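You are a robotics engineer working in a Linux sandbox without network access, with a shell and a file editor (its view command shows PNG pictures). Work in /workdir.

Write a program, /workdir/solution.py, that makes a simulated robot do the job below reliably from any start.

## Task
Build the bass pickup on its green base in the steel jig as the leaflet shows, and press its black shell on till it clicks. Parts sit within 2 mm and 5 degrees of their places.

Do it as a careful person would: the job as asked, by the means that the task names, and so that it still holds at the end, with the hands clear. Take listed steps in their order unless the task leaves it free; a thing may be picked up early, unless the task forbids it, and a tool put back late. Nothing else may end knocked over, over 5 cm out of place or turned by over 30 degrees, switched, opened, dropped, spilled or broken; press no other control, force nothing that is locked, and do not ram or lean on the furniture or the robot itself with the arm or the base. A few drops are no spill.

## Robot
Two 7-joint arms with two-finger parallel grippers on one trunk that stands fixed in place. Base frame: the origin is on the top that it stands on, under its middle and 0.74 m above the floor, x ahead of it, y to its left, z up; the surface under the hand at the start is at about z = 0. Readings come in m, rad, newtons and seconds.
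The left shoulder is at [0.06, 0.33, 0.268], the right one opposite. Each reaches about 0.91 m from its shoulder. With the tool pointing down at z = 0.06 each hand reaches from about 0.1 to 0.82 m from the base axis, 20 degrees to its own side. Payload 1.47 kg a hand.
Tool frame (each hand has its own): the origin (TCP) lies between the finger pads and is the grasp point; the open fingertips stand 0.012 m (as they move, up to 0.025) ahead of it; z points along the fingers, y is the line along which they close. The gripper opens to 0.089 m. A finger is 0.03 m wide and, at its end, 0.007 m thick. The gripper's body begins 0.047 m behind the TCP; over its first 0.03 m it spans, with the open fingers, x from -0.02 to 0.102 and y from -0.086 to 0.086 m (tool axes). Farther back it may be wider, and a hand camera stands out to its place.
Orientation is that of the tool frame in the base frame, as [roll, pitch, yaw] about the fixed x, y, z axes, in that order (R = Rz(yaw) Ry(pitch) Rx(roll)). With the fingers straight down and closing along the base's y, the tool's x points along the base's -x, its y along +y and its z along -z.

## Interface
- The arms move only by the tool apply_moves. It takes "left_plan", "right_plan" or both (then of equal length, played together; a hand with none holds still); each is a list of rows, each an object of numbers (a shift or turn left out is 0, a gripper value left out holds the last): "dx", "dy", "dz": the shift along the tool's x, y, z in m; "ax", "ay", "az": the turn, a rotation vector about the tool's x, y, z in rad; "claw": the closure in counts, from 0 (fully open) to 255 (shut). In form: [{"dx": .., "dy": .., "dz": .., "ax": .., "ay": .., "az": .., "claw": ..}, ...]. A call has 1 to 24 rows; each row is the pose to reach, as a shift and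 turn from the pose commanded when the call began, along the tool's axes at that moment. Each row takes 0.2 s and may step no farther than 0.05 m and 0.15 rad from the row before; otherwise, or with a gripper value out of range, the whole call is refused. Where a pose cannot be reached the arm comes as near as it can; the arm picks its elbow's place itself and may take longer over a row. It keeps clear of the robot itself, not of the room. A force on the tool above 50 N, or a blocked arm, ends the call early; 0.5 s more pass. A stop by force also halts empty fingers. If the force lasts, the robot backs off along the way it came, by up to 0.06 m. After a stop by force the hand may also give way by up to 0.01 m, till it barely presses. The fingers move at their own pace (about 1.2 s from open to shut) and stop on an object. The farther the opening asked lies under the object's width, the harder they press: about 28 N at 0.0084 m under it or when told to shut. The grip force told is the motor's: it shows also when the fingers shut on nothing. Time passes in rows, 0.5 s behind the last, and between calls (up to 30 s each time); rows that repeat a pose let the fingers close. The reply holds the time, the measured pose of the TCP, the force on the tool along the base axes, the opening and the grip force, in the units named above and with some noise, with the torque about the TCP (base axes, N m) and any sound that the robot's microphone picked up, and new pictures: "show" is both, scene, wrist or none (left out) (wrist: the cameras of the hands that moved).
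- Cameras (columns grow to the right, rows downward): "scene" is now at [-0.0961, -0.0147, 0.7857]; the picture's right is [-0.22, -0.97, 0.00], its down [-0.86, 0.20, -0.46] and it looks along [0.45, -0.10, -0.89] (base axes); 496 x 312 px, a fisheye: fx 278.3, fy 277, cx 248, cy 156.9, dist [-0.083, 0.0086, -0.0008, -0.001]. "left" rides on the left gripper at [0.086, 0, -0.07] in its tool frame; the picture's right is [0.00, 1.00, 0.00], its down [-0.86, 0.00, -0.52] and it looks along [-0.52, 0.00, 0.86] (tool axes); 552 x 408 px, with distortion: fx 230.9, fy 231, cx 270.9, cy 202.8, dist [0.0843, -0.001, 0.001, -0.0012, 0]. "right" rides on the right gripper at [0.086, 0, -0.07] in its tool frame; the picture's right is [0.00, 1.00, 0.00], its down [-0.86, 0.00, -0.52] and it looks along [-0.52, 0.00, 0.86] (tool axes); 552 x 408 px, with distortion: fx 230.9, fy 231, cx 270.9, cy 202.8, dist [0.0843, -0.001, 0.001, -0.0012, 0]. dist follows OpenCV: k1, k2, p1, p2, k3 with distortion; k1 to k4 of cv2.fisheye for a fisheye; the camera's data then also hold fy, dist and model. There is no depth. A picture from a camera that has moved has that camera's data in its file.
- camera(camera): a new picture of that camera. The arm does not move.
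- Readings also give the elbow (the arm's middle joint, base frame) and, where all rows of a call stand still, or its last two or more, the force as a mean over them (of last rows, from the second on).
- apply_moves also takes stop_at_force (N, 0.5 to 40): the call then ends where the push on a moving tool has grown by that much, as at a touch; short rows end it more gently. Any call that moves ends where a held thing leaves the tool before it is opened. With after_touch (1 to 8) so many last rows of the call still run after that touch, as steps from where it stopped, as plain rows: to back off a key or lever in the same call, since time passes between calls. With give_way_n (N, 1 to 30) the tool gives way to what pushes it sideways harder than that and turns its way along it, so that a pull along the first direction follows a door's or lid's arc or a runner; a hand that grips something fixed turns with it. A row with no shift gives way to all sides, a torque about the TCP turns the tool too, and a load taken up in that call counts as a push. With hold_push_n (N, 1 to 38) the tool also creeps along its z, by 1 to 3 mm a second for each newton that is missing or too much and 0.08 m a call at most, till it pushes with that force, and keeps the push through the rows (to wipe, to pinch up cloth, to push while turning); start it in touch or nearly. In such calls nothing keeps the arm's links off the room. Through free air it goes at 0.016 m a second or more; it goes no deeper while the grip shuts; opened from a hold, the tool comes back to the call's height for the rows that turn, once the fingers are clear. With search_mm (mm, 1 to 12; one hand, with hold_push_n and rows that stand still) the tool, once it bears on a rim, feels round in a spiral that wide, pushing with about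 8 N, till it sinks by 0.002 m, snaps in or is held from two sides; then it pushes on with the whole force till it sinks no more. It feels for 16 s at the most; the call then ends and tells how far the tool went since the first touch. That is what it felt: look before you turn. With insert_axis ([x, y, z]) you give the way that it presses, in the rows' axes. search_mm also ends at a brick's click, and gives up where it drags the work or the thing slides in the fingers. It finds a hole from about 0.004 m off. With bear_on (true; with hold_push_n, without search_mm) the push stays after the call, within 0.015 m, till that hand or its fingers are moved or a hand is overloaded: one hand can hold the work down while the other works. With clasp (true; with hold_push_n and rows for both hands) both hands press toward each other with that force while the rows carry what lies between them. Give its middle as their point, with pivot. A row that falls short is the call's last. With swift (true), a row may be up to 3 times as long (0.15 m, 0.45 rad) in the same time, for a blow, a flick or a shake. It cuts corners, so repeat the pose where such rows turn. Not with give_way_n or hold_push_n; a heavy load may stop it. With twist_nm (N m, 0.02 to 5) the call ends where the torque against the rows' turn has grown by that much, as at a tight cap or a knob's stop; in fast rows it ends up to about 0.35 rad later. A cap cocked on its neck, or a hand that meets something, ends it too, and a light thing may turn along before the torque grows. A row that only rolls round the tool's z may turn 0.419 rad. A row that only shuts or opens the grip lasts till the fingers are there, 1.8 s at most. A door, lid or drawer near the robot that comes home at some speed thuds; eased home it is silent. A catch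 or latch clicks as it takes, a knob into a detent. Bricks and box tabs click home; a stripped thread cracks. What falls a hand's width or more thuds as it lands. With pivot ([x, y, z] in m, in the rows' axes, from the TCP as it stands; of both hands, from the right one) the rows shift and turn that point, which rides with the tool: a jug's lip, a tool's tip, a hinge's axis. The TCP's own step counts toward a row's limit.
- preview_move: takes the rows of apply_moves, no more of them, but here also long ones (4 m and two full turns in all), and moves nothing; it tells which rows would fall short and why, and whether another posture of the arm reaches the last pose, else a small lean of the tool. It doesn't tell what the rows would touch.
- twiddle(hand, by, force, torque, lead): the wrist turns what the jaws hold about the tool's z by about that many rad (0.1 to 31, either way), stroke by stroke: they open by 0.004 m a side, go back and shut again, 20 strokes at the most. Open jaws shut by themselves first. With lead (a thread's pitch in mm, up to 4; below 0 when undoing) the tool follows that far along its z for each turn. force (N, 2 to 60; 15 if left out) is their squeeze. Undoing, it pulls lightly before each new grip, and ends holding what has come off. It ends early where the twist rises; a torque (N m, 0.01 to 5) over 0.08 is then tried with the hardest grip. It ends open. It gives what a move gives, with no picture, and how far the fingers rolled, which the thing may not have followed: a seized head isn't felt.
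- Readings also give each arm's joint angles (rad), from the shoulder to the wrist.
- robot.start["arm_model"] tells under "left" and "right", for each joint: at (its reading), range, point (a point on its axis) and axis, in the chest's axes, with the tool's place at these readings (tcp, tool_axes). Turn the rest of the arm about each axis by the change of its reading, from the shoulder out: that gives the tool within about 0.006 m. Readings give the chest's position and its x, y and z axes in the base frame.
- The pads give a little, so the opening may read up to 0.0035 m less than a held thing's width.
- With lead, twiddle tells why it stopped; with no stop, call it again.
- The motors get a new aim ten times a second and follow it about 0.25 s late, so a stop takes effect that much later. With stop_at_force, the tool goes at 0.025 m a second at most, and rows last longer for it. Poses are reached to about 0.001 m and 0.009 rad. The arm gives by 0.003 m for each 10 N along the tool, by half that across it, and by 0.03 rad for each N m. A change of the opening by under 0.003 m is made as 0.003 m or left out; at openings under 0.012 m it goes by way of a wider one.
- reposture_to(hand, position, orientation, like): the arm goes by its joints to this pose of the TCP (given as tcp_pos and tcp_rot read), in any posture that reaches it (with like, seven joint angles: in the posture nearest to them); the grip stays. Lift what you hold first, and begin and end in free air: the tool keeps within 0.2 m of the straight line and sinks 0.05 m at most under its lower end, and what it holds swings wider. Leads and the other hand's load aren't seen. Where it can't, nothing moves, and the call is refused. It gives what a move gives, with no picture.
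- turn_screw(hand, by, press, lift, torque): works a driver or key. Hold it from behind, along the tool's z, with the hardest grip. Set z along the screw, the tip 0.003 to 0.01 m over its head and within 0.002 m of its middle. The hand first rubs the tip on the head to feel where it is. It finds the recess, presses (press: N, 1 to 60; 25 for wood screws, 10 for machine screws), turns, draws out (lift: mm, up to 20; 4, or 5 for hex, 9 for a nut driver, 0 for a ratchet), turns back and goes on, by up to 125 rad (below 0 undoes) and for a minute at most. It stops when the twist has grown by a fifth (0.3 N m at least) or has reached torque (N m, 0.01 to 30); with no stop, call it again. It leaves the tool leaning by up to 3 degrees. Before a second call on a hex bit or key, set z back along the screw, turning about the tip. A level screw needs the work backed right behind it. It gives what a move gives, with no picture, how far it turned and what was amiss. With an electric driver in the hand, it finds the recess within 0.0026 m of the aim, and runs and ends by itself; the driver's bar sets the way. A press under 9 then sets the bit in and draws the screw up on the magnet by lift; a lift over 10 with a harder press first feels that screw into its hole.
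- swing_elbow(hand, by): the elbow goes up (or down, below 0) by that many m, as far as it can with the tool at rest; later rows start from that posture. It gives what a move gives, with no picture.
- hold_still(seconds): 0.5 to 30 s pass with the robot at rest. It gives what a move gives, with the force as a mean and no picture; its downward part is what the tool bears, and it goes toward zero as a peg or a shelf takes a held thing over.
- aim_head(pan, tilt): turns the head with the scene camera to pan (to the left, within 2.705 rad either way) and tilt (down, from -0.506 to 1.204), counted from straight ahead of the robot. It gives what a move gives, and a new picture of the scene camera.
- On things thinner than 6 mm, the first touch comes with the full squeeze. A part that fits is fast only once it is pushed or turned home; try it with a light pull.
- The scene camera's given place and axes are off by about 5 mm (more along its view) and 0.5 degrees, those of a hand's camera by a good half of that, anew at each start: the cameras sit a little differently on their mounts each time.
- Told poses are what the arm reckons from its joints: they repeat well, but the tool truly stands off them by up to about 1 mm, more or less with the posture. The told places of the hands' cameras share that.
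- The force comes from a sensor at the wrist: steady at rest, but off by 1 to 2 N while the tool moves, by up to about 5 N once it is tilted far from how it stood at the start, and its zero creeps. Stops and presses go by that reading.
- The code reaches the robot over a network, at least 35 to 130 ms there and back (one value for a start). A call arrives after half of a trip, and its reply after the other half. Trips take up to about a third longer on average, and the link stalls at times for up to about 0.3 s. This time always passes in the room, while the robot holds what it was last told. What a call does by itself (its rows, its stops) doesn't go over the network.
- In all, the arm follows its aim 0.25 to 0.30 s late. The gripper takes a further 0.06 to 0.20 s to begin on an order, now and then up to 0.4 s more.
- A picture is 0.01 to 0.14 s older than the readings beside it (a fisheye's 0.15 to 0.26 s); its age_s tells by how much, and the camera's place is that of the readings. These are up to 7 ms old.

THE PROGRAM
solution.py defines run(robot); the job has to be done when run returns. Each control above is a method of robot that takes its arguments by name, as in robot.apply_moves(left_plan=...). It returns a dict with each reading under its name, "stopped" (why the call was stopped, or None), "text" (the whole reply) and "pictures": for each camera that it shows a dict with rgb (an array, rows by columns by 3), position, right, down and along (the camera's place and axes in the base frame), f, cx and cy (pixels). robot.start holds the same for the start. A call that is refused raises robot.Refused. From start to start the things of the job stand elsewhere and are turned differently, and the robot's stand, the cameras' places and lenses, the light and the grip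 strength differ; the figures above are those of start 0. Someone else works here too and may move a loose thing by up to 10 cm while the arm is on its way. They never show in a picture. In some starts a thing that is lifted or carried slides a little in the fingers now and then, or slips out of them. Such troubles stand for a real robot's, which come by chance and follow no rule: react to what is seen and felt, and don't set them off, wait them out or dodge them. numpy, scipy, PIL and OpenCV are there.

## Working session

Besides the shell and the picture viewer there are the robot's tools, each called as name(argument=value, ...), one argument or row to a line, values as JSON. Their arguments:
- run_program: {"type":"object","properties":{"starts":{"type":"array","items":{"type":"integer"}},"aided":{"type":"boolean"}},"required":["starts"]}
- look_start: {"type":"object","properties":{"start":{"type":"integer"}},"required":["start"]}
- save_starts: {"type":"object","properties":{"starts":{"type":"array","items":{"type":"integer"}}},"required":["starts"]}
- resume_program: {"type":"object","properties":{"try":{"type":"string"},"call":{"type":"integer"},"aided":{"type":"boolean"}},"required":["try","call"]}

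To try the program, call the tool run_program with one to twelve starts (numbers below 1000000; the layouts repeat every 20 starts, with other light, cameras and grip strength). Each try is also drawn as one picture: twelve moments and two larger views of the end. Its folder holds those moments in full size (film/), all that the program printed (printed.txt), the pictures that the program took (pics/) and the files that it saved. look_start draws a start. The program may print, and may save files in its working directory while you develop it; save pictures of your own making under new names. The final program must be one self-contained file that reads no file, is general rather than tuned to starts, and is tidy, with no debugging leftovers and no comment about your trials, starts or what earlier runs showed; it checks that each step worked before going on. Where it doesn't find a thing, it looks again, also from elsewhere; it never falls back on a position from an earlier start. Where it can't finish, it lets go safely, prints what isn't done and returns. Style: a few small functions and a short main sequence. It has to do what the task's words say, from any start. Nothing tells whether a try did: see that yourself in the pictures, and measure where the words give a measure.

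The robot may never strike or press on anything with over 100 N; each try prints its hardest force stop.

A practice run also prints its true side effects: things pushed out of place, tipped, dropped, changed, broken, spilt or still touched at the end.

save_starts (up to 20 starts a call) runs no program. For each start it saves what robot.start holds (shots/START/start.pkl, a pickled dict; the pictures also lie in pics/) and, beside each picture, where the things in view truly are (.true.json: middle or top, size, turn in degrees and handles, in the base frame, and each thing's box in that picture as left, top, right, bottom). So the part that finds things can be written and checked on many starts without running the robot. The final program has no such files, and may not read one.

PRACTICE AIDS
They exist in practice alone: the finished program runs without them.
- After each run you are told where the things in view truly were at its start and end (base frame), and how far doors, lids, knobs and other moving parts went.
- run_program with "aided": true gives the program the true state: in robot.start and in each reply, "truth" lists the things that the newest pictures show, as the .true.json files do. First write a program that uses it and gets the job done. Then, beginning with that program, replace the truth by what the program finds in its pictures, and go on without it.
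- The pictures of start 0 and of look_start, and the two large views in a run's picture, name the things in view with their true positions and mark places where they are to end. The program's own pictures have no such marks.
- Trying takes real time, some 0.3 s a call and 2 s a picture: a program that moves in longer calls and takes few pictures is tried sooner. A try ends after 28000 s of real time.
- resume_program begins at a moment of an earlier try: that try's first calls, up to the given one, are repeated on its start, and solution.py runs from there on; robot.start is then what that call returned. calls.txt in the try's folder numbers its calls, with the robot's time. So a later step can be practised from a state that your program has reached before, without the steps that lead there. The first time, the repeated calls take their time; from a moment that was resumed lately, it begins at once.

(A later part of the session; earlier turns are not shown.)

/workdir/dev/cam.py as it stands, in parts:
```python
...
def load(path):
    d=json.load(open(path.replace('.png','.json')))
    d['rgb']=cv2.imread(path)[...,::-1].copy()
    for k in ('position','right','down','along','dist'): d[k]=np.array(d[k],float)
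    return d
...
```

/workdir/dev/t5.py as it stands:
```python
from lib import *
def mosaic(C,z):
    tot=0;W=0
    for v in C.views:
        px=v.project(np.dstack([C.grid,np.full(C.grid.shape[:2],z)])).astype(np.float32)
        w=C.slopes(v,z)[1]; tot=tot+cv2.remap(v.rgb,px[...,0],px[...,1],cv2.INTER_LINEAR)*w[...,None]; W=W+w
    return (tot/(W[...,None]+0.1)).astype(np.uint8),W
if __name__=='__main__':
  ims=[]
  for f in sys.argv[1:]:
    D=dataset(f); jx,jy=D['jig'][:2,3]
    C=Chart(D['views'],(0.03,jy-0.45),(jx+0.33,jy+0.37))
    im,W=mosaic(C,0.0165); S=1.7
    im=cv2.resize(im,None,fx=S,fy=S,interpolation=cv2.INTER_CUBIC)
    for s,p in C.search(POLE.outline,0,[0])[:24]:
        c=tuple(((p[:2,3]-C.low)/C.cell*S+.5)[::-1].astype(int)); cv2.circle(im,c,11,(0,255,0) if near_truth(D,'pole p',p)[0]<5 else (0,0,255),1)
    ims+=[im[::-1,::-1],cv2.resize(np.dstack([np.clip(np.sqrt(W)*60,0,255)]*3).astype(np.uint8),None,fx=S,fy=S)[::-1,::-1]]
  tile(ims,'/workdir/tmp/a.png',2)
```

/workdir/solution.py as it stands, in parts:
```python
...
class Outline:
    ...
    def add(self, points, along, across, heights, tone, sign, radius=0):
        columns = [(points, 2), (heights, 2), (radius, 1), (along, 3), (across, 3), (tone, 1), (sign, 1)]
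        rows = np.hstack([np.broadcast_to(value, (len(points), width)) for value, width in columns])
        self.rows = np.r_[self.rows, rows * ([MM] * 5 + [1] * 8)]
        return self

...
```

```bash
cd /workdir; cat src/20_hand.py
```

```text
class Room:
    """What the arms must keep off: the head's post, the side wall and the leaflets."""

    POST = np.array([[0, 0, .02, .055], [.055, .012, .097, .02], [.055, -.012, .097, .02], [.025, 0, .097, .032],
                     *([-.012, 0, z, .028] for z in np.arange(.06, .7, .03))])

    def __init__(self, wall, leaflets):
        self.wall, self.leaflets = wall, leaflets

    def distance(self, points):
        gaps = [points[..., 1] - self.wall, ball_gap(points, self.POST[:, :3], self.POST[:, 3])]
        for foot in self.leaflets:
            depth, side, height = np.moveaxis(carry(np.linalg.inv(foot), points), -1, 0)
            outside = np.stack([0.454 * height - 0.891 * depth, np.abs(side) - 0.21, height - 0.265])
            gaps.append(np.linalg.norm(np.maximum(outside, 0), axis=0) + np.minimum(outside.max(0), 0))
        return np.min(gaps, 0)


def ball_gap(points, centres, radii):
    return (np.linalg.norm(points[..., None, :] - centres, axis=-1) - radii).min(-1)


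DETOURS = np.array([[-.08, 0, 0], [.08, 0, 0], [0, 0, .08], [.16, 0, .04], [-.12, 0, .1]])


class Hand:
    """One arm with its gripper and camera."""

    def __init__(self, robot, side):
        self.robot, self.side, self.chain = robot, side, Chain(robot.start, side)
        self.room = self.other = self.jig = None
        self.mount, self.bias = np.zeros(6), np.zeros(3)
        self.read(robot.start)
        self.aim = self.pose

    def read(self, reply):
        side = self.side
        axes = Rotation.from_euler("xyz", reply[side + "_tcp_rot"]).as_matrix()
        self.pose = frame(reply[side + "_tcp_pos"] + self.bias, axes=axes)
        self.joints = np.array(reply[side + "_joint angles"])
        self.opening, self.force = reply[side + "_width"], np.array(reply[side + "_ft_force"])
        self.reply = reply

    def look(self):
        """A picture from this hand. Its camera's told pose is finer than the tool's, so it is kept."""
        view = View(self.robot.camera(camera=self.side)["pictures"][self.side], self.mount, self.opening)
        pose = view.told @ np.linalg.inv(CAMERA)
        drift = 0.3 * (pose[:3, 3] - self.pose[:3, 3])
        self.pose, self.bias, self.aim = pose, self.bias + drift, shifted(self.aim, drift)
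        return view

    def clearance(self, q, opening):
        """The least gap between this arm and anything tall, for each posture."""
        centres, radii = self.chain.balls(q, opening)
        others, other_radii = self.other.chain.balls(self.other.joints[None], self.other.opening)
        gaps = np.minimum(self.room.distance(centres), ball_gap(centres, others[0], other_radii) - 0.01)
        wrist = len(ARM_BALLS) - 4
        gaps[:, wrist:] = np.minimum(gaps[:, wrist:], ball_gap(centres[:, wrist:], centres[:, None, :7], radii[:7]))
        return (gaps - radii)[:, 4:].min(1)

    def options(self, goal, opening, below=None):
        """Postures for the goal, the best first, with their costs; below is a pose to go on to."""
        q = self.chain.postures(goal)
        if not len(q):
            return q, np.zeros(0), np.zeros(0)
        gap, slack = self.clearance(q, opening), self.chain.slack(q)
        if below is not None:
            lower, reached = self.chain.solve(q, below, 6)
            gap = np.where(reached, np.minimum(gap, self.clearance(lower, opening)), -1)
            slack = np.minimum(slack, self.chain.slack(lower))
        cost = (100 * np.maximum(0.04 - gap, 0) + 8 * np.maximum(0.25 - slack, 0) + np.abs(q[:, 4])
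                + 0.1 * np.abs(q[:, 2]) + 0.15 * np.abs(q - self.joints)[:, :3].max(1))
        order = [i for i in np.argsort(cost) if slack[i] > 0.04 and gap[i] > -0.005]
        return q[order], cost[order], gap[order]

    def route(self, goal, posture, via):
        """Postures along straight lines through via to the goal."""
        corners = np.array([self.pose[:3, 3], *via, goal[:3, 3]])
        along = np.r_[0, np.cumsum(np.linalg.norm(np.diff(corners, axis=0), axis=1) + 1e-6)]
        share = np.linspace(0, 1, 25)
        q = self.joints + np.outer(share, posture - self.joints)
        poses = self.chain.tools(q)
        poses[:, :3, 3] = np.transpose([np.interp(share * along[-1], along, c) for c in corners.T])
        q, reached = self.chain.solve(q, poses, 6)
        return q if reached.all() and self.chain.slack(q).min() > 0.02 else None

    def legs(self, route, opening):
        """The fewest stops on a route between which the joints can go straight, and the gap kept."""
        load = np.array([[0.05, 0, 0.04, 1], [-0.05, 0, 0.04, 1]]).T
        places = self.chain.tools(route) @ load
        for count in (1, 2, 3, 4, 6, 12):
            stops = np.arange(0, len(route), (len(route) - 1) // count)
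            q = np.transpose([np.interp(np.arange(len(route)), stops, joint) for joint in route[stops].T])
            stray = self.chain.tools(q) @ load - places
            gap = self.clearance(q, opening).min()
            if stray[:, 2].min() > -0.005 and np.abs(stray).max() < 0.08 and gap > self.clearance(route, opening).min() - 0.01:
                break
        return route[stops[1:]], gap

    def ways(self, goal, below):
        """Stops on ways to the goal: first those that keep well clear of the room, then the tight ones."""
        postures, _, gaps = self.options(goal, self.opening, below)
        here = self.clearance(self.joints[None], self.opening)[0]
        middle, tight = (self.pose[:3, 3] + goal[:3, 3]) / 2, []
        for via in [[], *([middle + way] for way in DETOURS)]:
            for posture, end in list(zip(postures, gaps))[:16:2]:
                route = self.route(goal, posture, via)
                if route is not None:
                    stops, gap = self.legs(route, self.opening)
                    if gap > min(0.02, here - 0.003, end - 0.003):
                        yield stops
                    elif gap > min(0.003, here - 0.003):
                        tight.append((gap, stops))
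        yield from (stops for _, stops in sorted(tight, key=lambda way: -way[0]))

    def travel(self, goal, below=None):
        """Go through free air to the goal, in a posture from which the pose below is in reach too."""
        for attempt in range(8):
            stops = next(itertools.islice(self.ways(goal, below), attempt, None), None)
            if stops is None:
                break
            if all(self.reposture(posture, pose) for posture, pose in zip(stops, [*self.chain.tools(stops)[:-1], goal])):
                return
        raise Trouble(f"the {self.side} hand has no free way to {goal[:3, 3].round(3)}")

    def reposture(self, posture, pose):
        try:
            self.read(self.robot.reposture_to(
                hand=self.side, position=(pose[:3, 3] - self.bias).tolist(), like=posture.tolist(),
                orientation=Rotation.from_matrix(pose[:3, :3]).as_euler("xyz").tolist()))
        except self.robot.Refused:
            return False
        self.aim = self.pose if self.reply["stopped"] else pose
        return not self.reply["stopped"]

    def peer(self, spot, height, yaws=np.arange(12) * np.pi / 6):
        """A picture of a spot on the table, from as nearly over it as the arm can get."""
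        plans = []
        for back in (0.2 * height, 0.6 * height, 1.1 * height):
            for yaw in yaws:
                goal = downward(carry(frame([*spot[:2], height], yaw), [back - CAMERA[0, 3], 0, 0]), yaw)
                costs = self.options(goal, self.opening)[1]
                if len(costs):
                    plans.append((costs[0] + 2 * back / height + 0.1 * abs(wrapped(yaw - heading(self.pose))), goal))
            if plans and min(cost for cost, _ in plans) < 2 * back / height + 1:
                break
        for _, goal in sorted(plans, key=lambda plan: plan[0])[:4]:
            with contextlib.suppress(Trouble):
                self.travel(goal)
                return [self.look()]
        return []

    def move(self, goal, pace=0.02, opening=None, rest=0, **manner):
        """Go straight to a near pose, pace metres a row; tells why the move was stopped, if it was."""
        step = step_between(self.aim, goal)
        count = int(min(24 - rest, 1 + max(np.linalg.norm(step[:3]) / pace, np.linalg.norm(step[3:]) / 0.12)))
        shares = [*np.linspace(0, 1, count + 1)[1:], *[1] * rest]
        rows = [dict(zip(("dx", "dy", "dz", "ax", "ay", "az"), (step * share).tolist())) for share in shares]
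        if opening is not None:
            rows = [dict(row, claw=255 * (1 - opening / FULL_OPENING)) for row in rows]
        self.read(self.robot.apply_moves(**{self.side + "_plan": rows}, **manner))
        self.aim = self.pose if self.reply["stopped"] else goal
        return self.reply["stopped"]
```

```bash
cd /workdir; cat src/30_view.py src/35_chart.py
```

```text
# ---------------------------------------------------------------- pictures

LIGHT, GREEN, WARM = range(3)
FAINT = np.array([0.06, 0.025, 0.025], np.float32)  # changes of these tones that barely make an edge
CAMERA = frame([0.086, 0, -0.07], axes=turn([0, -0.5435, 0]) @ turn(np.pi / 2 * UP))
FINGER = np.array([[0, 0], [7.5, 0], [11, 25], [15, 45], [17, 62], [0, 62]]) * MM  # its section: out from the pad, up from the tip


class View:
    """A picture and its camera; mount is the correction to the camera's told pose."""

    def __init__(self, picture, mount=np.zeros(6), opening=None):
        self.rgb, self.lens = picture["rgb"], picture
        self.told = frame(picture["position"], axes=np.transpose([picture[k] for k in ("right", "down", "along")]))
        self.camera = stepped(self.told, mount)
        red, green, blue = np.moveaxis(cv2.GaussianBlur(self.rgb.astype(np.float32), (0, 0), 0.7), -1, 0)
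        total = red + green + blue + 30
        self.tones = np.dstack([np.log(total), 3 * (2 * green - red - blue) / total, 3 * (red - blue) / total])
        if opening is not None:
            self.tones[self.fingers(opening)] = np.nan

    def fingers(self, opening):
        """The part of the picture that the hand's own fingers hide."""
        mask = np.zeros(self.rgb.shape[:2], np.uint8)
        for side in (-1, 1):
            corners = [[x, side * (opening / 2 + y), tip_reach(opening) - z] for y, z in FINGER for x in (-.015, .015)]
            pixels = self.project(carry(self.told @ np.linalg.inv(CAMERA), corners))
            cv2.fillConvexPoly(mask, cv2.convexHull(pixels.round().astype(np.int32)), 1)
        return mask > 0

    def pixels(self, points):
        """Where points, given in the camera's axes, fall in the picture; far outside if unseen."""
        x, y, z = np.moveaxis(points, -1, 0)
        k = self.lens["dist"]
        if self.lens["model"] == "fisheye":
            radius = np.hypot(x, y) + 1e-9
            angle = np.arctan2(radius, z)
            scale = angle * np.polyval([*k[3::-1], 1], angle ** 2) / radius
            u, v = x * scale, y * scale
        else:
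            x, y = x / np.maximum(z, 1e-3), y / np.maximum(z, 1e-3)
            r2 = np.minimum(x * x + y * y, 4)
            scale = np.polyval([k[4], k[1], k[0], 1], r2)
            u = x * scale + 2 * k[2] * x * y + k[3] * (r2 + 2 * x * x)
            v = y * scale + 2 * k[3] * x * y + k[2] * (r2 + 2 * y * y)
        return np.stack([self.lens["f"] * u + self.lens["cx"], self.lens["fy"] * v + self.lens["cy"]], -1)

    def project(self, points):
        return self.pixels(carry(np.linalg.inv(self.camera), points))

    def sample(self, pixels):
        """The tones at these pixels; not a number where the picture doesn't tell."""
        pixels = np.clip(np.nan_to_num(pixels, nan=-9), -9, 9999).astype(np.float32)
        return cv2.remap(self.tones, pixels[..., 0], pixels[..., 1], cv2.INTER_CUBIC, borderValue=[np.nan] * 3)


class Outline:
    """Points on a thing's edges, given in mm. Across each edge, outward, a tone rises (sign 1) or
    falls (-1). An edge lies at one height where it is turned from the eye, at another where it faces it."""

    def __init__(self):
        self.rows = np.zeros((0, 13))

    def add(self, points, along, across, heights, tone, sign, radius=0):
        columns = [(points, 2), (heights, 2), (radius, 1), (along, 3), (across, 3), (tone, 1), (sign, 1)]
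        rows = np.hstack([np.broadcast_to(value, (len(points), width)) for value, width in columns])
        self.rows = np.r_[self.rows, rows * ([MM] * 5 + [1] * 8)]
        return self

    def box(self, centre, half, *looks, sides=range(4), pitch=3):
        for side in sides:
            across, along = turn(side * np.pi / 2 * UP).T[:2]
            length = half[1 - side % 2] - 1.5
            spots = np.linspace(-length, length, int(2 * length / pitch) + 2)
            self.add(centre + across[:2] * half + np.outer(spots, along[:2]), along, across, *looks)
        return self

    def ring(self, centre, radius, *looks, count=24, arc=(0, 2 * np.pi)):
        angles = np.interp(np.arange(count) + 0.5, [0, count], arc)
        outward = np.c_[np.cos(angles), np.sin(angles), 0 * angles]
        return self.add(centre + radius * outward[:, :2], np.cross(UP, outward), outward, *looks)

    def rod(self, a, b, radius, tone, sign, count=8):
        spots = np.linspace(a, b, count)
        for side in (radius, -radius):
            self.add(spots[:, :2], unit(spots[1] - spots[0]), 0, spots[:, 2:], tone, sign, side)
        return self

    def seen_from(self, eye):
        """The edges' points, and the ways along and across them."""
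        radius, along, across = self.rows[:, 4:5], self.rows[:, 5:8], self.rows[:, 8:11]
        toward = eye - np.nan_to_num(self.rows[:, :3])
        facing = np.sum(toward * across, 1) > 0
        points = np.c_[self.rows[:, :2], np.where(facing, self.rows[:, 3], self.rows[:, 2])]
        side = unit(np.cross(along, toward))
        return points + radius * side, along, across + np.sign(radius) * side


def find_edges(view, outline, pose, reach):
    """For an outline at a pose in the camera's axes: its points, where their edges are seen within
    reach pixels, the picture's direction across each, and how strong each is."""
    points, along, across = outline.seen_from(np.linalg.inv(pose)[:3, 3])
    at, ahead, beside = (view.pixels(carry(pose, points + 0.2 * MM * way)) for way in (0, along, across))
    normal = (ahead - at) @ [[0, 1], [-1, 0]]
    normal = unit(normal) * np.sign(np.sum(normal * (beside - at), 1, keepdims=True))
    offsets = np.arange(-reach - 1, reach + 1.01, 0.25)
    index, tone, sign = np.arange(len(at)), outline.rows[:, 11].astype(int), outline.rows[:, 12:]
    profile = view.sample(at[:, None] + offsets[:, None] * normal[:, None])[index, :, tone]
    seen = ~np.isnan(profile).any(1)
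    slope = (sign * (profile[:, 6:] - profile[:, :-6]))[seen]
    peak = 1 + np.argmax(slope[:, 1:-1] * np.exp(-0.5 * (offsets[4:-4] / reach) ** 2), 1)
    near = np.take_along_axis(slope, np.clip(peak[:, None] + np.arange(-3, 4), 0, slope.shape[1] - 1), 1)
    curve, tilt, strength = np.linalg.pinv(np.vander(np.arange(-3, 4) * 0.25, 3)) @ near.T
    nudge = -tilt / (2 * np.minimum(curve, -1e-9))
    edges = at[seen] + (offsets[peak + 3] + np.clip(nudge, -1, 1))[:, None] * normal[seen]
    return points[seen], edges, normal[seen], np.where(np.abs(nudge) < 0.8, strength, 0)


def fit(outline, views, pose, spread, mount_spread=np.zeros(6), reaches=(5, 3, 2, 1.5)):
    """Move an outline from a pose, by about spread, till it lies on its edges in all views.
    Gives the new pose, the share of its edges met there, and the shift of the camera that helps."""
    spread, numbers = np.r_[spread, mount_spread], np.zeros(12)

    def poses(trial):
        step = trial * spread
        return [np.linalg.inv(stepped(view.camera, step[6:])) @ stepped(pose, step[:6]) for view in views]

    def misses(trial):
        return np.concatenate([np.sum((view.pixels(carry(at, points)) - edges) * normal, 1)
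                               for view, at, (points, edges, normal, _) in zip(views, poses(trial), found)])

    for reach in reaches:
        found = [find_edges(view, outline, at, reach) for view, at in zip(views, poses(numbers))]
        trust = np.clip(np.concatenate([edges[3] for edges in found]) / 0.08 - 0.3, 0, 1)
        miss, change = misses(numbers), np.zeros(12)
        rates = np.transpose([misses(numbers + 0.01 * way) - miss for way in np.eye(12)]) / 0.01
        for scale in reach * np.array([1, 0.6, 0.4, 0.3, 0.25]):
            weight = trust / (1 + ((miss + rates @ change) / scale) ** 2) ** 2
            change = -np.linalg.solve(rates.T * weight @ rates + np.eye(12), rates.T @ (weight * miss) + numbers)
        numbers = numbers + change
    met = trust @ (np.abs(miss + rates @ change) < 0.8) / max(len(trust), len(outline.rows) / 4)
    return stepped(pose, numbers[:6] * spread[:6]), met, numbers[6:] * spread[6:]


class Chart:
    """Several views laid over one grid on the table, to search it for outlines."""

    WAYS = 16

    def __init__(self, views, low, high, cell=1.5 * MM):
        self.views, self.low, self.cell = views, np.array(low), cell
        self.grid = np.stack(np.meshgrid(*(np.arange(a, b, cell) for a, b in zip(low, high)), indexing="ij"), -1)
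        self.slopes, self.edges = functools.cache(self.slopes), functools.cache(self.edges)

    def slopes(self, view, z):
        """How the tones change from cell to cell at height z, and how well the view shows each cell."""
        pixels = view.project(np.dstack([self.grid, np.full(self.grid.shape[:2], z)])).astype(np.float32)
        (ux, vx), (uy, vy) = (np.moveaxis(change, -1, 0) for change in np.gradient(pixels, axis=(0, 1)))
        tones = cv2.GaussianBlur(view.sample(pixels), (3, 3), 0.6)
        slopes = np.array(np.gradient(tones, axis=(0, 1))) / FAINT
        strength = np.hypot(*slopes)
        weight = np.where(np.isnan(strength[..., 0]), 0, np.minimum(np.abs(ux * vy - uy * vx), 3) ** 2)
        return np.nan_to_num(slopes / np.sqrt(strength ** 2 + 1)), weight

    def edges(self, way, tone, far, near):
        """How clearly the views show a tone rising along one of the ways."""
        across = turn(2 * np.pi * way / self.WAYS * UP)[:2, 0].astype(np.float32)
        total, weights = np.zeros((2, *self.grid.shape[:2]), np.float32)
        for view in self.views:
            facing = self.grid @ across < view.camera[:2, 3] @ across
            for z, where in [(far, True)] if far == near else [(far, ~facing), (near, facing)]:
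                if z is not None:
                    slopes, weight = self.slopes(view, z)
                    rise = across[0] * slopes[0, ..., tone] + across[1] * slopes[1, ..., tone]
                    total += rise * np.abs(rise) * weight * where
                    weights += weight * where
        return total / (weights + 0.1)

    def scores(self, outline, z, yaw):
        """For each cell: how well the outline fits with its origin there."""
        rows, axes = outline.rows[outline.rows[:, 4] == 0], turn(yaw * UP)[:2, :2]
        shifts = np.round(rows[:, :2] @ axes.T / self.cell).astype(int)
        ways = np.round((np.arctan2(rows[:, 9], rows[:, 8]) + yaw) / (2 * np.pi) * self.WAYS).astype(int) % self.WAYS
        total = np.zeros(self.grid.shape[:2], np.float32)
        for row, shift, way in zip(rows, shifts, ways):
            far, near = (None if np.isnan(height) else round(z + height, 4) for height in row[2:4])
            to, of = (tuple(slice(max(0, s), max(0, n + min(0, s))) for s, n in zip(step, total.shape)) for step in (-shift, shift))
            (np.add if row[12] > 0 else np.subtract)(total[to], self.edges(way, int(row[11]), far, near)[of], out=total[to])
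        return total / len(rows)

    def search(self, outline, z, yaws):
        """The places where the outline fits better than nearby, the best first: score and pose."""
        best, turned = np.zeros((2, *self.grid.shape[:2]), np.float32)
        for yaw in yaws:
            scores = self.scores(outline, z, yaw)
            turned[scores > best] = yaw
            best = np.maximum(best, scores)
        peaks = (best == cv2.dilate(best, np.ones((7, 7)))) & (best > 0.1)
        order = np.argsort(-best[peaks])[:40]
        return [(score, frame([*place, z], yaw)) for score, place, yaw in zip(best[peaks][order], self.grid[peaks][order], turned[peaks][order])]
```

```bash
cd /workdir; cat src/40_parts.py src/60_grip.py; cat dev/lib.py
```

```text
# ---------------------------------------------------------------- the parts

NONE = np.nan


def jig_outline():
    jig = Outline().box((0, 0), (74.4, 44.3), (11.8, NONE), WARM, 1, pitch=5)
    jig.box((0, 0), (46.7, 26.15), 14.1, GREEN, -1, pitch=2.5)
    for y, half in ((-12.05, (34.1, 5.4)), (0, (29.1, 6.3)), (12.05, (34.1, 5.4))):
        jig.box((0, y), half, (16.9, NONE), LIGHT, 1, pitch=6)
    for x in (-38.5, 38.5):
        for y in (-12, 12):
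            jig.rod((x, y, 21), (x, y, 29), 1.36, WARM, -1)
    return jig


def leaflet_outline():
    leaflet = Outline().box((1, 0), (1, 210), 2, WARM, 1, sides=[2], pitch=8)
    for height in range(10, 70, 10):
        leaflet.box((0.51 * height + 4, 0), (4, 210), height, WARM, 1, sides=[1, 3])
    return leaflet


def bar_outline(length, width, heights):
    bar = Outline().box((0, 0), (length / 2, width / 2), heights, WARM, 1, sides=[1, 3], pitch=2.5)
    return bar.box((0, 0), (length / 2, width / 2), heights, WARM, 1, sides=[0, 2], pitch=0.6)


def coil_outline():
    coil = Outline()
    for x in (-28.5, -9.5, 9.5, 28.5):
        coil.ring((x, 0), 4.86, 12, LIGHT, 1)
    for x in (-38.5, 38.5):
        coil.ring((x, 0), 1.67, 12, LIGHT, 1, count=10)
    return coil


def pole_outline():
    return Outline().ring((0, 0), 4.6, 16.5, WARM, 1)


def shell_outline():
    return Outline().box((0, 0), (46, 26), (22, 0), LIGHT, 1)


class Kind:
    """A sort of thing: its size and corner radius in mm, its looks, and how deep the fingers take it."""

    def __init__(self, name, size, corner, outline, depth=0):
        self.name, self.outline = name, outline
        self.size, self.corner, self.depth = np.array(size) * MM, corner * MM, depth * MM


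JIG = Kind("jig", (149, 89, 12), 0, jig_outline())
BOARD = Kind("board", (90, 170, 14), 0, Outline().box((0, 0), (45, 85), (8, 0), WARM, -1, pitch=6))
STAND = Kind("stand", (140, 72, 11), 0, Outline().box((0, 0), (70, 36), (11, 0), GREEN, 1, pitch=6))
KEEPER = Kind("keeper bar", (66, 9, 7), 0, bar_outline(66, 9, 7), 4)
FERRITE = Kind("ferrite bar", (56, 11, 7), 0, bar_outline(56, 11, (7, 0)), 3)
COIL = Kind("coil", (87, 23, 12), 11.5, coil_outline(), 6)
POLE = Kind("pole piece", (9.5, 9.5, 16.5), 4.75, pole_outline(), 7)
SHELL = Kind("shell", (92, 52, 22), 0, shell_outline(), 13)


class Thing:
    """A thing in the room; its pose is that of the middle of its foot."""

    def __init__(self, kind, pose):
        self.kind, self.pose = kind, pose

    def distance(self, points):
        size, corner = self.kind.size, self.kind.corner
        beyond = np.abs(carry(np.linalg.inv(self.pose), points) - UP * size[2] / 2) - size / 2
        beyond[..., :2] += corner
        beside = np.linalg.norm(np.maximum(beyond[..., :2], 0), axis=-1) - corner
        return np.maximum(beside, beyond[..., 2])


# ---------------------------------------------------------------- picking up

PLAY = 0.012


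def finger_points(opening):
    """Points on the ends of both fingers and under the camera, in the tool frame."""
    x, y, z = np.meshgrid(np.linspace(-0.015, 0.015, 7), opening / 2 + np.array([0, 0.007]), tip_reach(opening) - np.array([0, 0.008]))
    points = np.c_[x.ravel(), y.ravel(), z.ravel()]
    return np.r_[points, points * [1, -1, 1], [[0.07, 0, -0.05], [0.1, 0, -0.05]]]


def grip_pose(thing, yaw, offset, lean):
    """The tool's pose when it holds a thing offset from its middle."""
    kind, tool = thing.kind, downward([0, 0, 0], yaw, lean)
    corner = [-0.008 * np.sign(lean), 0, tip_reach(kind.size[1])]
    spot = carry(frame(thing.pose[:3, 3], yaw), [offset, 0, kind.size[2] - kind.depth + 0.007 * abs(np.sin(lean))])
    return shifted(tool, spot - carry(tool, corner))


def grips(thing):
    """Ways to hold a thing: yaw, offset, lean and what each costs."""
    if thing.kind is POLE:
        yaws = np.arange(0, 2 * np.pi, np.pi / 12)
        ways = [(0, 0, 0), (.005, 0, .5), (-.005, 0, .5), (.009, 0, 1), (-.009, 0, 1), (0, -.3, 3), (0, .3, 3)]
    else:
        yaws = heading(thing.pose) + np.array([0, np.pi])
        ways = [(share * thing.kind.size[0], lean, 5 * abs(share) + 8 * abs(lean))
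                for share in (0, .12, -.12, .24, -.24, .35, -.35) for lean in (0, -.25, .25, .5, .7)]
    return [((yaw, offset, lean), cost) for yaw in yaws for offset, lean, cost in ways]


def choose_grip(hands, thing, things):
    """The hand and the way of holding that keep best clear of everything else."""
    opening = thing.kind.size[1] + PLAY
    fingers, plans = finger_points(opening), []
    for way, cost in grips(thing):
        pose = grip_pose(thing, *way)
        gap = min(other.distance(carry(pose, fingers)).min() for other in things if other is not thing)
        if gap > 0.001:
            plans += [(cost + 400 * max(0.008 - gap, 0), hand, way, pose) for hand in hands]
    best = np.inf, None, None
    for cost, hand, way, pose in sorted(plans, key=lambda plan: plan[0]):
        if cost < best[0] - 0.3:
            efforts = hand.options(shifted(pose, 0.045 * UP), opening, pose)[1]
            reach = np.linalg.norm(pose[:2, 3] - hand.chain.shoulder[:2])
            if len(efforts) and cost + efforts[0] + 3 * abs(reach - 0.35) < best[0]:
                best = cost + efforts[0] + 3 * abs(reach - 0.35), hand, way
    if best[1] is None:
        raise Trouble(f"no hand can get at the {thing.kind.name}")
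    return best[1:]


import sys,glob,pickle,json
sys.path.insert(0,'/workdir/dev')
import cam
from cam import load
import numpy as np, cv2
np.set_printoptions(precision=3,suppress=True,linewidth=170)
for f in sorted(glob.glob('/workdir/src/*.py')): exec(compile(open(f).read(),f,'exec'))
def overlay(view, outline, pose, S=4, pad=25, reach=1.5, gam=0.7):
    P=np.linalg.inv(view.camera)@pose
    pts,e,n,st=find_edges(view,outline,P,reach); at=view.pixels(carry(P,pts))
    if not len(at): return np.zeros((10,10,3),np.uint8)
    x0,y0=np.maximum(at.min(0)-pad,0).astype(int); x1,y1=np.minimum(at.max(0)+pad,view.rgb.shape[1::-1]).astype(int)
    im=cv2.resize((255*(view.rgb[y0:y1,x0:x1]/255.)**gam).astype(np.uint8),None,fx=S,fy=S,interpolation=cv2.INTER_CUBIC)
    for a,b,s in zip(at,e,st):
        cv2.circle(im,tuple(np.round(((a-[x0,y0])+.5)*S-.5).astype(int)),1,(255,0,0) if s>0.04 else (0,0,255),-1)
    return im[::-1,::-1].copy()
def tile(ims,out,cols=3):
    H=max(i.shape[0] for i in ims); W=max(i.shape[1] for i in ims)
    ims=[cv2.copyMakeBorder(np.ascontiguousarray(i),0,H-i.shape[0],0,W-i.shape[1],cv2.BORDER_CONSTANT) for i in ims]
    while len(ims)%cols: ims.append(ims[0]*0)
    cv2.imwrite(out,np.vstack([np.hstack(ims[i:i+cols]) for i in range(0,len(ims),cols)])[...,::-1])
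def topv(view,pose,hx,hy,z,res,gam=0.7):
    X,Y=np.meshgrid(np.arange(-hx,hx,res),np.arange(hy,-hy,-res))
    uv=view.project(carry(pose,np.stack([X,Y,0*X+z],-1)*MM)).astype(np.float32)
    return (255*(cv2.remap(view.rgb,uv[...,0],uv[...,1],cv2.INTER_CUBIC)/255.)**gam).astype(np.uint8)
def show(p): return np.r_[p[:3,3]*1000,np.degrees(Rotation.from_matrix(p[:3,:3]).as_euler('xyz'))].round(2)
def dataset(path):
    D=pickle.load(open(path,'rb'))
    D['views']=[View(p,D[h]['mount'],0.089) for h in ('left','right') for p in D[h]['survey']]
    D['calviews']=[View(p,D[h]['mount'],0.089) for h in ('left','right') for p in D[h]['cal']]
    D['jig']=D['left']['jig']; return D
def near_truth(D,name,pose):
    T=[t for t in D['truth'] if name in t['name']]
    if not T: return 999,0
    t=min(T,key=lambda t:np.linalg.norm(t['centre'][:2]-pose[:2,3]))
    return np.linalg.norm(t['centre'][:2]-pose[:2,3])*1000, (np.degrees(heading(pose))-t['yaw']+90)%180-90
```

```bash
cd /workdir; cat dev/ex7.py; echo -------; cat dev/ex9.py; echo ------; cat dev/t4.py; echo -----; cat dev/t6.py
```

```text
def show(p): return np.r_[p[:3,3]*1000,np.degrees(Rotation.from_matrix(p[:3,:3]).as_euler('xyz'))].round(2)
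def run(robot):
    np.set_printoptions(precision=2,suppress=True,linewidth=170)
    L,R=Hand(robot,'left'),Hand(robot,'right'); L.other,R.other=R,L
    L.room=R.room=Room(-0.53,[frame([0.475,-0.015,0],np.radians(-3))])
    PARK={L:downward([0.22,0.6,0.3],-0.5),R:downward([0.42,-0.36,0.36],1.2)}
    cam=robot.camera; S={}
    def camera(camera):
        r=cam(camera=camera); S['truth']=r.get('truth',[]); return r
    robot.camera=camera
    def truth(name=''):
        print('     ',[(t['name'][:6],t['centre'][:2],t['foot_top_z'][0],t['yaw'],t['tilt']) for t in S['truth'] if abs(t['centre'][0]-.241)<.08 and abs(t['centre'][1]-.04)<.08 and name in t['name']])
    def use(h):
        if np.linalg.norm(h.other.pose[:3,3]-PARK[h.other][:3,3])>0.01: h.other.travel(PARK[h.other])
    def rep(h,tag): print('  ',tag,show(h.pose),'F',h.force,'w',h.opening,(h.reply['stopped'] or '')[:60],[l for l in h.reply['text'].split('\n') if 'ound' in l or 'click' in l or 'search' in l or 'felt' in l])
    for h,s in ((R,1),(L,-1)):
        use(h); V=[]
        for yaw,back in ((-s*np.pi/2,.04),(0,0.01),(s*np.pi/2,0.04),(s*np.pi/2,0.0)):
            h.travel(downward(np.array([0.241,0.04,0.08])-back*np.array([np.cos(yaw),np.sin(yaw),0]),yaw)); V.append(h.look())
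        h.jig,met,h.mount=fit(JIG.outline,V,frame([0.241,0.04,0],np.radians(-90)),[.005,.005,.001,.002,.002,.05],[.003]*3+[.006]*3,reaches=(9,6,4,2,1.5,1.5))
        print('jig',show(h.jig),met,h.mount*1000,h.bias*1000); h.yaw=s*np.pi/2
    T=lambda k,x,y,z,yaw: Thing(k,frame([x,y,z],np.radians(yaw)))
    things=[T(JIG,.241,.04,0,-90),T(BOARD,.293,.259,0,-79),T(STAND,.366,-.16,0,-90),T(KEEPER,.293,.259,.014,-79),T(KEEPER,.347,.269,.014,-79),T(FERRITE,.239,.249,.014,-79),
      T(COIL,.263,-.085,0,97),T(COIL,.223,-.245,0,47)]+[T(POLE,x,y,0,0) for x,y in ((0.202,-0.085),(0.305,0.14),(0.361,-0.078),(0.358,-0.017),(0.387,-0.016),(0.343,-0.327),(0.126,0.045),(0.109,-0.001))]+[T(SHELL,.374,.057,0,108)]
    def pick(t):
        h,way=choose_grip([L,R],t,things); use(h); k=t.kind
        print(k.name,h.side,np.round(way,3))
        G=grip_pose(t,*way); V=[]
        try: h.travel(downward(t.pose[:3,3]*[1,1,0]+[0,0,0.078]-0.075*np.array([np.cos(way[0]),np.sin(way[0]),0]),way[0])); V.append(h.look())
        except Trouble as e: print(e)
        h.travel(shifted(G,UP*0.045),G); h.move(shifted(G,UP*0.022),opening=k.size[1]+PLAY,rest=5); V.append(h.look())
        t.pose,met,_=fit(k.outline,V,t.pose,[.003,.003,.001,.002,.002,.0001 if k is POLE else .05]); print('  fit',show(t.pose),met)
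        if k is not POLE: way=(heading(t.pose)+np.pi*(np.cos(way[0]-heading(t.pose))<0),)+way[1:]
        G=grip_pose(t,*way)
        h.move(shifted(G,UP*0.018)); h.move(G,pace=0.004,stop_at_force=4); rep(h,'down'); h.look()
        h.move(h.aim,opening=0.0); rep(h,'shut'); h.look()
        held=np.linalg.inv(h.pose)@t.pose; held[1,3]=0
        if k is POLE: held=np.linalg.inv(h.pose)@frame(t.pose[:3,3],way[0]); held[1,3]=0
        else: held=np.linalg.inv(h.pose)@frame(t.pose[:3,3],heading(h.pose)); held[1,3]=0
        h.move(shifted(h.aim,UP*0.047),pace=0.01); things.remove(t)
        return h,held
    def place(t,spot,rim,floor,err=(0,0)):
        h,held=pick(t); k=t.kind
        seat=frame(carry(h.jig,np.array(spot)*MM)+np.r_[err,0]*MM,h.yaw+heading(h.jig)+np.pi/2)@np.linalg.inv(held)
        h.travel(shifted(seat,UP*(0.047-spot[2]*MM)),seat); h.look()
        near=shifted(seat,UP*(rim+2.5-spot[2])*MM)
        h.move(near,pace=0.01); h.look()
        for i in range(3):
            miss=(near[:3,3]-h.pose[:3,3])*[1,1,0]
            if np.abs(miss).max()<0.55*MM: break
            h.move(shifted(h.aim,miss)); h.look()
        print('  near miss',(h.pose[:3,3]-near[:3,3])*1000,'held',show(held)); truth(k.name[:4])
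        end=max(spot[2]-2,floor+0.7-(k.size[2]-k.depth)/MM)
        def foot(): return (h.pose@held)[2,3]/MM-h.jig[2,3]/MM
        h.move(shifted(h.aim,UP*(end-foot())*MM),pace=0.0015,stop_at_force=4); rep(h,'in'); h.look(); print('  foot',round(foot(),2),'end',end,'lat',(h.pose[:2,3]-near[:2,3])*1000); truth(k.name[:4])
        if h.reply['stopped'] and foot()>max(end,spot[2])+1.5:
            h.move(h.aim,rest=2,hold_push_n=8,search_mm=2.5); rep(h,'search'); print(h.reply['text'][:400]); h.look(); print('  foot',round(foot(),2),'lat',(h.pose[:2,3]-near[:2,3])*1000); truth(k.name[:4])
            h.aim=h.pose
        h.move(h.aim,opening=k.size[1]+0.007); rep(h,'open'); h.move(shifted(h.aim,UP*(0.085-h.aim[2,3])),pace=0.01); h.look(); truth(k.name[:4])
        return h
    def tap(h,x,y,f=4):
        P=downward(carry(h.jig,np.array([x,y,42])*MM)+UP*tip_reach(0),h.yaw)
        h.move(shifted(P,UP*0.01),opening=0,rest=3); h.move(shifted(P,-UP*0.024),pace=0.002,stop_at_force=f); rep(h,'tap'); h.look(); print('  top',(h.pose[2,3]-tip_reach(0)-h.jig[2,3])/MM)
        h.move(shifted(h.aim,UP*(0.085-h.aim[2,3])),pace=0.01,opening=0.06,rest=3); h.look()
    t=things[3:]
    h=place(t[0],(0,-12,15),17.5,17.5,(1.5,0)); tap(h,0,-12)
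    h=place(t[1],(0,12,15),17.5,17.5); tap(h,0,12)
    h=place(t[2],(0,0,15),17.5,22); tap(h,0,0); truth()
    h=place(t[3],(0,-12,22),34,22); tap(h,0,-12)
    h=place(t[4],(0,12,22),34,34,(0,1.2)); tap(h,0,12); truth()
    for i in range(8):
        try: h=place(t[5+i],(-28.5+19*(i%4),-12+24*(i//4),22),34,38.5,((0,0),(0,0),(1,0),(0,1),(0,0),(0,2),(0,0),(0,0))[i])
        except Trouble as e: print('TROUBLE',e)
    tap(h,0,12); truth()
    h=place(t[13],(0,0,15),38.5,14); tap(h,0,0,10); truth()
-------
import pickle
def show(p): return np.r_[p[:3,3]*1000,np.degrees(Rotation.from_matrix(p[:3,:3]).as_euler('xyz'))].round(2)
def run(robot):
    np.set_printoptions(precision=2,suppress=True,linewidth=170)
    TR={}
    def keep(r):
        for t in r.get('truth',[]): TR[(t['name'],tuple(t['centre']))]=t
        return r
    keep(robot.start); cam=robot.camera; robot.camera=lambda camera: keep(cam(camera=camera))
    D={'scene':[keep(robot.aim_head(pan=0,tilt=1.1))['pictures']['scene']]}
    jig=[t for t in TR.values() if t['name']=='pickup base'][0]['centre']; jx,jy=jig[:2]
    L,R=Hand(robot,'left'),Hand(robot,'right'); L.other,R.other=R,L
    L.room=R.room=Room(jy-0.57,[frame([jx+0.15,jy+y,0]) for y in (-0.1,0.3,0.6)])
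    PARK={L:downward([0.2,0.6,0.3],-0.5),R:downward([0.42,-0.36,0.36],1.2)}
    def use(h):
        if np.linalg.norm(h.other.pose[:3,3]-PARK[h.other][:3,3])>0.01: h.other.travel(PARK[h.other])
    use(L); use(R)
    D['scene'].append(robot.camera('scene')['pictures']['scene'])
    lf=[t for t in TR.values() if t['name']=='leaflet']; lf=min(lf,key=lambda t:abs(t['centre'][1]-jy))
    L.room=R.room=Room(jy-0.57,[frame([*lf['centre'][:2],0],np.radians(lf['yaw']+90))@frame([-0.0965,0,0]),frame([jx+0.17,jy+0.55,0])])
    for h,s in ((R,1),(L,-1)):
        use(h); V=[]
        for yaw,back in ((-s*np.pi/2,.04),(0,0.01),(s*np.pi/2,0.04),(s*np.pi/2,0.0)):
            try: h.travel(downward(np.array([jx,jy,0.08])-back*np.array([np.cos(yaw),np.sin(yaw),0]),yaw)); V.append(h.look())
            except Trouble as e: print(e)
        h.jig,met,h.mount=fit(JIG.outline,V,frame([jx,jy,0],np.radians(-90)),[.005,.005,.001,.002,.002,.05],[.003]*3+[.006]*3,reaches=(9,6,4,2,1.5,1.5))
        print('jig',show(h.jig),round(met,2),h.mount*1000)
        D[h.side]=dict(mount=h.mount,jig=h.jig,cal=[v.lens for v in V],survey=[])
        for x,dy in (((0.18,-0.11),(0.18,-0.3),(jx+0.17,-0.3),(jx+0.17,-0.11)) if s>0 else ((0.18,0.07),(0.18,0.25),(jx+0.16,0.25),(jx+0.17,0.07))):
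            t=h.reply['t']; V=h.peer([x,jy+dy],0.15); D[h.side]['survey']+=[v.lens for v in V]
            print(len(V),show(h.pose)[[0,1,5]].round(),round(h.reply['t']-t),end='; ')
        print()
    D['truth']=list(TR.values()); pickle.dump(D,open('data.pkl','wb'))
------
from lib import *
import time
for f in sorted(glob.glob('/workdir/runs/*/data.pkl')):
    D=dataset(f); jx,jy=D['jig'][:2,3]; print(f,sum('pole p' in t['name'] for t in D['truth']))
    C=Chart(D['views'],(0.03,jy-0.45),(jx+0.33,jy+0.37))
    for k,name,z,n in ((BOARD,'board',0,1),(STAND,'stand',0,1),(SHELL,'shell',0,1),(COIL,'coil',0,2),(KEEPER,'keeper',.014,2),(FERRITE,'ferrite',.014,1),(POLE,'pole p',0,8)):
        t=time.time(); R=C.search(k.outline,z,[0] if k is POLE else np.arange(60)*np.pi/60)
        print(name,round(time.time()-t,1),' '.join('%.2f(%.0f,%.0f)'%(s,*near_truth(D,name,p)) if k is not POLE else '%.2f(%.0f)'%(s,near_truth(D,name,p)[0]) for s,p in R[:n+(8 if k is POLE else 4)]))
-----
from lib import *
from t5 import mosaic
ims=[]
P=[(pickle.load(open('/workdir/shots/%d/start.pkl'%s,'rb'))['pictures']['scene'],[t for f in glob.glob('/workdir/shots/%d/pics/*.true.json'%s) for t in json.load(open(f))['things']]) for s in range(20)]
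for f in sorted(glob.glob('/workdir/runs/*/data.pkl')):
    D=pickle.load(open(f,'rb')); P.append((D['scene'][1],D['truth']))
for i,(pic,T) in enumerate(P):
    v=View(pic); C=Chart([v],(0.05,-0.6),(0.7,0.95),0.003)
    R=C.search(JIG.outline,0,np.arange(60)*np.pi/60); D=dict(truth=T); jig=R[0][1]
    out='%d jig '%i+' '.join('%.2f(%.0f,%.0f)'%(s,*near_truth(D,'pickup base',p)) for s,p in R[:2])
    R=C.search(leaflet_outline(),0,np.radians(np.arange(-20,20.1,1)))
    lf=[t for t in T if t['name']=='leaflet']
    out+=' true '+str([(np.array(t['centre'][:2])-[.0965,0]-jig[:2,3]).round(3).tolist()+[t['yaw']+90] for t in lf][:1])
    out+=' '.join(' %.2f %s %.0f'%(s,(p[:2,3]-jig[:2,3]).round(3),np.degrees(heading(p))) for s,p in R[:2])
    out+=' | '+' '.join(' %.2f %s %.0f'%(s,(p[:2,3]-jig[:2,3]).round(3),np.degrees(heading(p))) for s,p in [r for r in R if r[1][1,3]-jig[1,3]>0.4][:1])
    print(out)
    if i>=19: ims.append(cv2.resize(mosaic(C,0.)[0][::-1,::-1],None,fx=1.6,fy=1.6))
tile(ims,'/workdir/tmp/a.png',2)
```

View /workdir/start0/pics/000_scene.png

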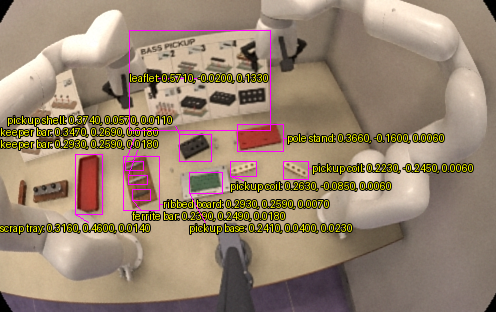

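```bash
cd /workdir; cat dev/t5.py; cd dev; time python t6.py; python - <<'E'
import json,glob
for s in range(20):
    T=[t for f in glob.glob('/workdir/shots/%d/pics/*.true.json'%s) for t in json.load(open(f))['things']]
    j=[t for t in T if t['name']=='pickup base'][0]['centre']
    seen=set()
    o=[]
    for t in T:
        if any(k in t['name'] for k in ('pole p','coil','keeper','ferrite','shell','pickup base','board','jig')): continue
        k=(t['name'],round(t['centre'][0]-j[0],3),round(t['centre'][1]-j[1],3),t.get('yaw'))
        if k not in seen: seen.add(k); o.append(k)
    print(s,j[:2],o)
E
```

```text
from lib import *
def mosaic(C,z):
    tot=0;W=0
    for v in C.views:
        px=v.project(np.dstack([C.grid,np.full(C.grid.shape[:2],z)])).astype(np.float32)
        w=C.slopes(v,z)[1]; tot=tot+cv2.remap(v.rgb,px[...,0],px[...,1],cv2.INTER_LINEAR)*w[...,None]; W=W+w
    return (tot/(W[...,None]+0.1)).astype(np.uint8),W
if __name__=='__main__':
  ims=[]
  for f in sys.argv[1:]:
    D=dataset(f); jx,jy=D['jig'][:2,3]
    C=Chart(D['views'],(0.03,jy-0.45),(jx+0.33,jy+0.37))
    im,W=mosaic(C,0.0165); S=1.7
    im=cv2.resize(im,None,fx=S,fy=S,interpolation=cv2.INTER_CUBIC)
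    for s,p in C.search(POLE.outline,0,[0])[:24]:
        c=tuple(((p[:2,3]-C.low)/C.cell*S+.5)[::-1].astype(int)); cv2.circle(im,c,11,(0,255,0) if near_truth(D,'pole p',p)[0]<5 else (0,0,255),1)
    ims+=[im[::-1,::-1],cv2.resize(np.dstack([np.clip(np.sqrt(W)*60,0,255)]*3).astype(np.uint8),None,fx=S,fy=S)[::-1,::-1]]
  tile(ims,'/workdir/tmp/a.png',2)
0 jig 0.46(7,0) 0.16(35,84) true [[0.226, -0.062, -3.0]] 0.41 [ 0.231 -0.054] -3  0.33 [-0.048  0.138] 1 |  0.23 [0.042 0.459] -11
1 jig 0.42(6,0) 0.16(39,-90) true [] 0.32 [-0.042  0.135] 0  0.26 [0.237 0.036] 0 |  0.19 [0.09  0.405] -9
2 jig 0.40(8,0) 0.15(32,84) true [[0.209, -0.024, -2.0]] 0.30 [-0.045  0.138] 0  0.28 [ 0.219 -0.021] -2 |  0.16 [0.069 0.675] 1
3 jig 0.46(999,0) 0.17(999,0) true [[0.221, 0.063, -5.0]] 0.32 [-0.048  0.138] 2  0.28 [0.228 0.075] -5 |  0.19 [0.078 0.678] -5
4 jig 0.45(8,0) 0.15(31,-81) true [[0.23, -0.015, 1.0]] 0.28 [0.027 0.171] -17  0.28 [0.09  0.165] -5 |  0.22 [0.081 0.672] -5
5 jig 0.47(10,0) 0.15(31,87) true [[0.219, -0.027, 1.0]] 0.27 [-0.039  0.135] -2  0.27 [ 0.231 -0.03 ] 1 | 
6 jig 0.44(13,0) 0.19(55,0) true [[0.212, -0.056, -6.0]] 0.31 [-0.042  0.138] 0  0.30 [ 0.129 -0.069] 14 |  0.20 [0.069 0.435] -1
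7 jig 0.44(7,0) 0.21(49,0) true [[0.232, -0.028, 2.0]] 0.33 [-0.036  0.141] -2  0.29 [-0.042 -0.096] 0 |  0.21 [0.045 0.42 ] -9
8 jig 0.45(5,0) 0.18(38,0) true [[0.233, 0.058, 3.0]] 0.32 [-0.045  0.138] 1  0.27 [-0.009  0.138] -5 |  0.17 [0.081 0.669] -2
9 jig 0.43(999,0) 0.15(999,0) true [[0.225, 0.062, -2.0]] 0.30 [0.018 0.165] -15  0.29 [-0.021  0.141] -1 |  0.23 [0.081 0.666] -6
10 jig 0.45(17,0) 0.15(28,84) true [[0.196, 0.044, -9.0]] 0.29 [-0.045  0.135] 0  0.24 [0.    0.165] -8 |  0.19 [0.063 0.447] -4
11 jig 0.45(11,0) 0.22(44,0) true [[0.22, -0.065, 2.0]] 0.31 [-0.039  0.138] -2  0.30 [ 0.228 -0.063] 2 |  0.18 [0.069 0.477] -4
12 jig 0.45(4,0) 0.15(43,81) true [[0.244, -0.092, 1.0]] 0.32 [-0.042  0.138] 0  0.29 [0.033 0.174] -20 |  0.19 [0.084 0.672] -7
13 jig 0.46(9,0) 0.17(30,81) true [[0.222, 0.005, 5.0]] 0.30 [-0.021  0.138] -1  0.29 [-0.039  0.138] -2 |  0.19 [0.078 0.675] -5
14 jig 0.45(8,0) 0.16(34,-84) true [[0.225, 0.015, 0.0]] 0.31 [-0.042  0.138] 0  0.27 [0.234 0.012] -1 |  0.21 [0.066 0.456] -4
15 jig 0.46(999,0) 0.16(999,0) true [[0.216, 0.02, -6.0]] 0.30 [-0.015  0.162] -3  0.28 [-0.015  0.135] -2 |  0.19 [0.075 0.678] -5
16 jig 0.44(16,0) 0.16(51,81) true [[0.238, -0.083, 3.0]] 0.34 [-0.039  0.135] -2  0.25 [0.    0.138] -8 |  0.19 [0.075 0.669] -5
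17 jig 0.45(7,0) 0.18(38,0) true [[0.193, -0.003, 0.0]] 0.30 [-0.039  0.138] -1  0.30 [-0.018  0.138] -1 |  0.17 [0.072 0.672] 1
18 jig 0.42(8,0) 0.19(40,0) true [[0.234, 0.028, -2.0]] 0.30 [-0.048  0.138] 2  0.28 [0.228 0.036] -2 |  0.22 [0.072 0.666] -5
19 jig 0.48(5,0) 0.20(55,0) true [[0.245, -0.036, 0.0]] 0.38 [-0.042  0.138] -1  0.32 [-0.042  0.165] -1 |  0.16 [-0.069  0.417] -11
20 jig 0.47(11,0) 0.16(39,-81) true [[0.219, 0.005, 5.0]] 0.31 [0.021 0.168] -15  0.24 [-0.045 -0.135] -1 | 
21 jig 0.47(6,0) 0.19(49,0) true [[0.248, -0.03, 0.0]] 0.33 [-0.042  0.138] -1  0.27 [0.06  0.078] 7 |  0.17 [-0.069  0.417] -11
22 jig 0.47(13,0) 0.16(35,84) true [[0.216, -0.03, 1.0]] 0.28 [-0.042  0.135] -2  0.25 [-0.051 -0.135] -2 | 
0 [0.241, 0.04] [('pole stand', 0.125, -0.2, -90.0), ('leaflet', 0.33, -0.06, -93.0), ('scrap tray', 0.075, 0.42, -90.0)]
1 [0.291, 0.09] [('pole stand', 0.125, -0.2, -90.0)]
2 [0.291, 0.04] [('pole stand', 0.125, -0.2, -90.0), ('leaflet', 0.314, -0.025, -92.0)]
real	0m34.030s
user	0m33.238s
sys	0m1.008s
Traceback (most recent call last):
  File "<stdin>", line 4, in <module>
IndexError: list index out of range
```

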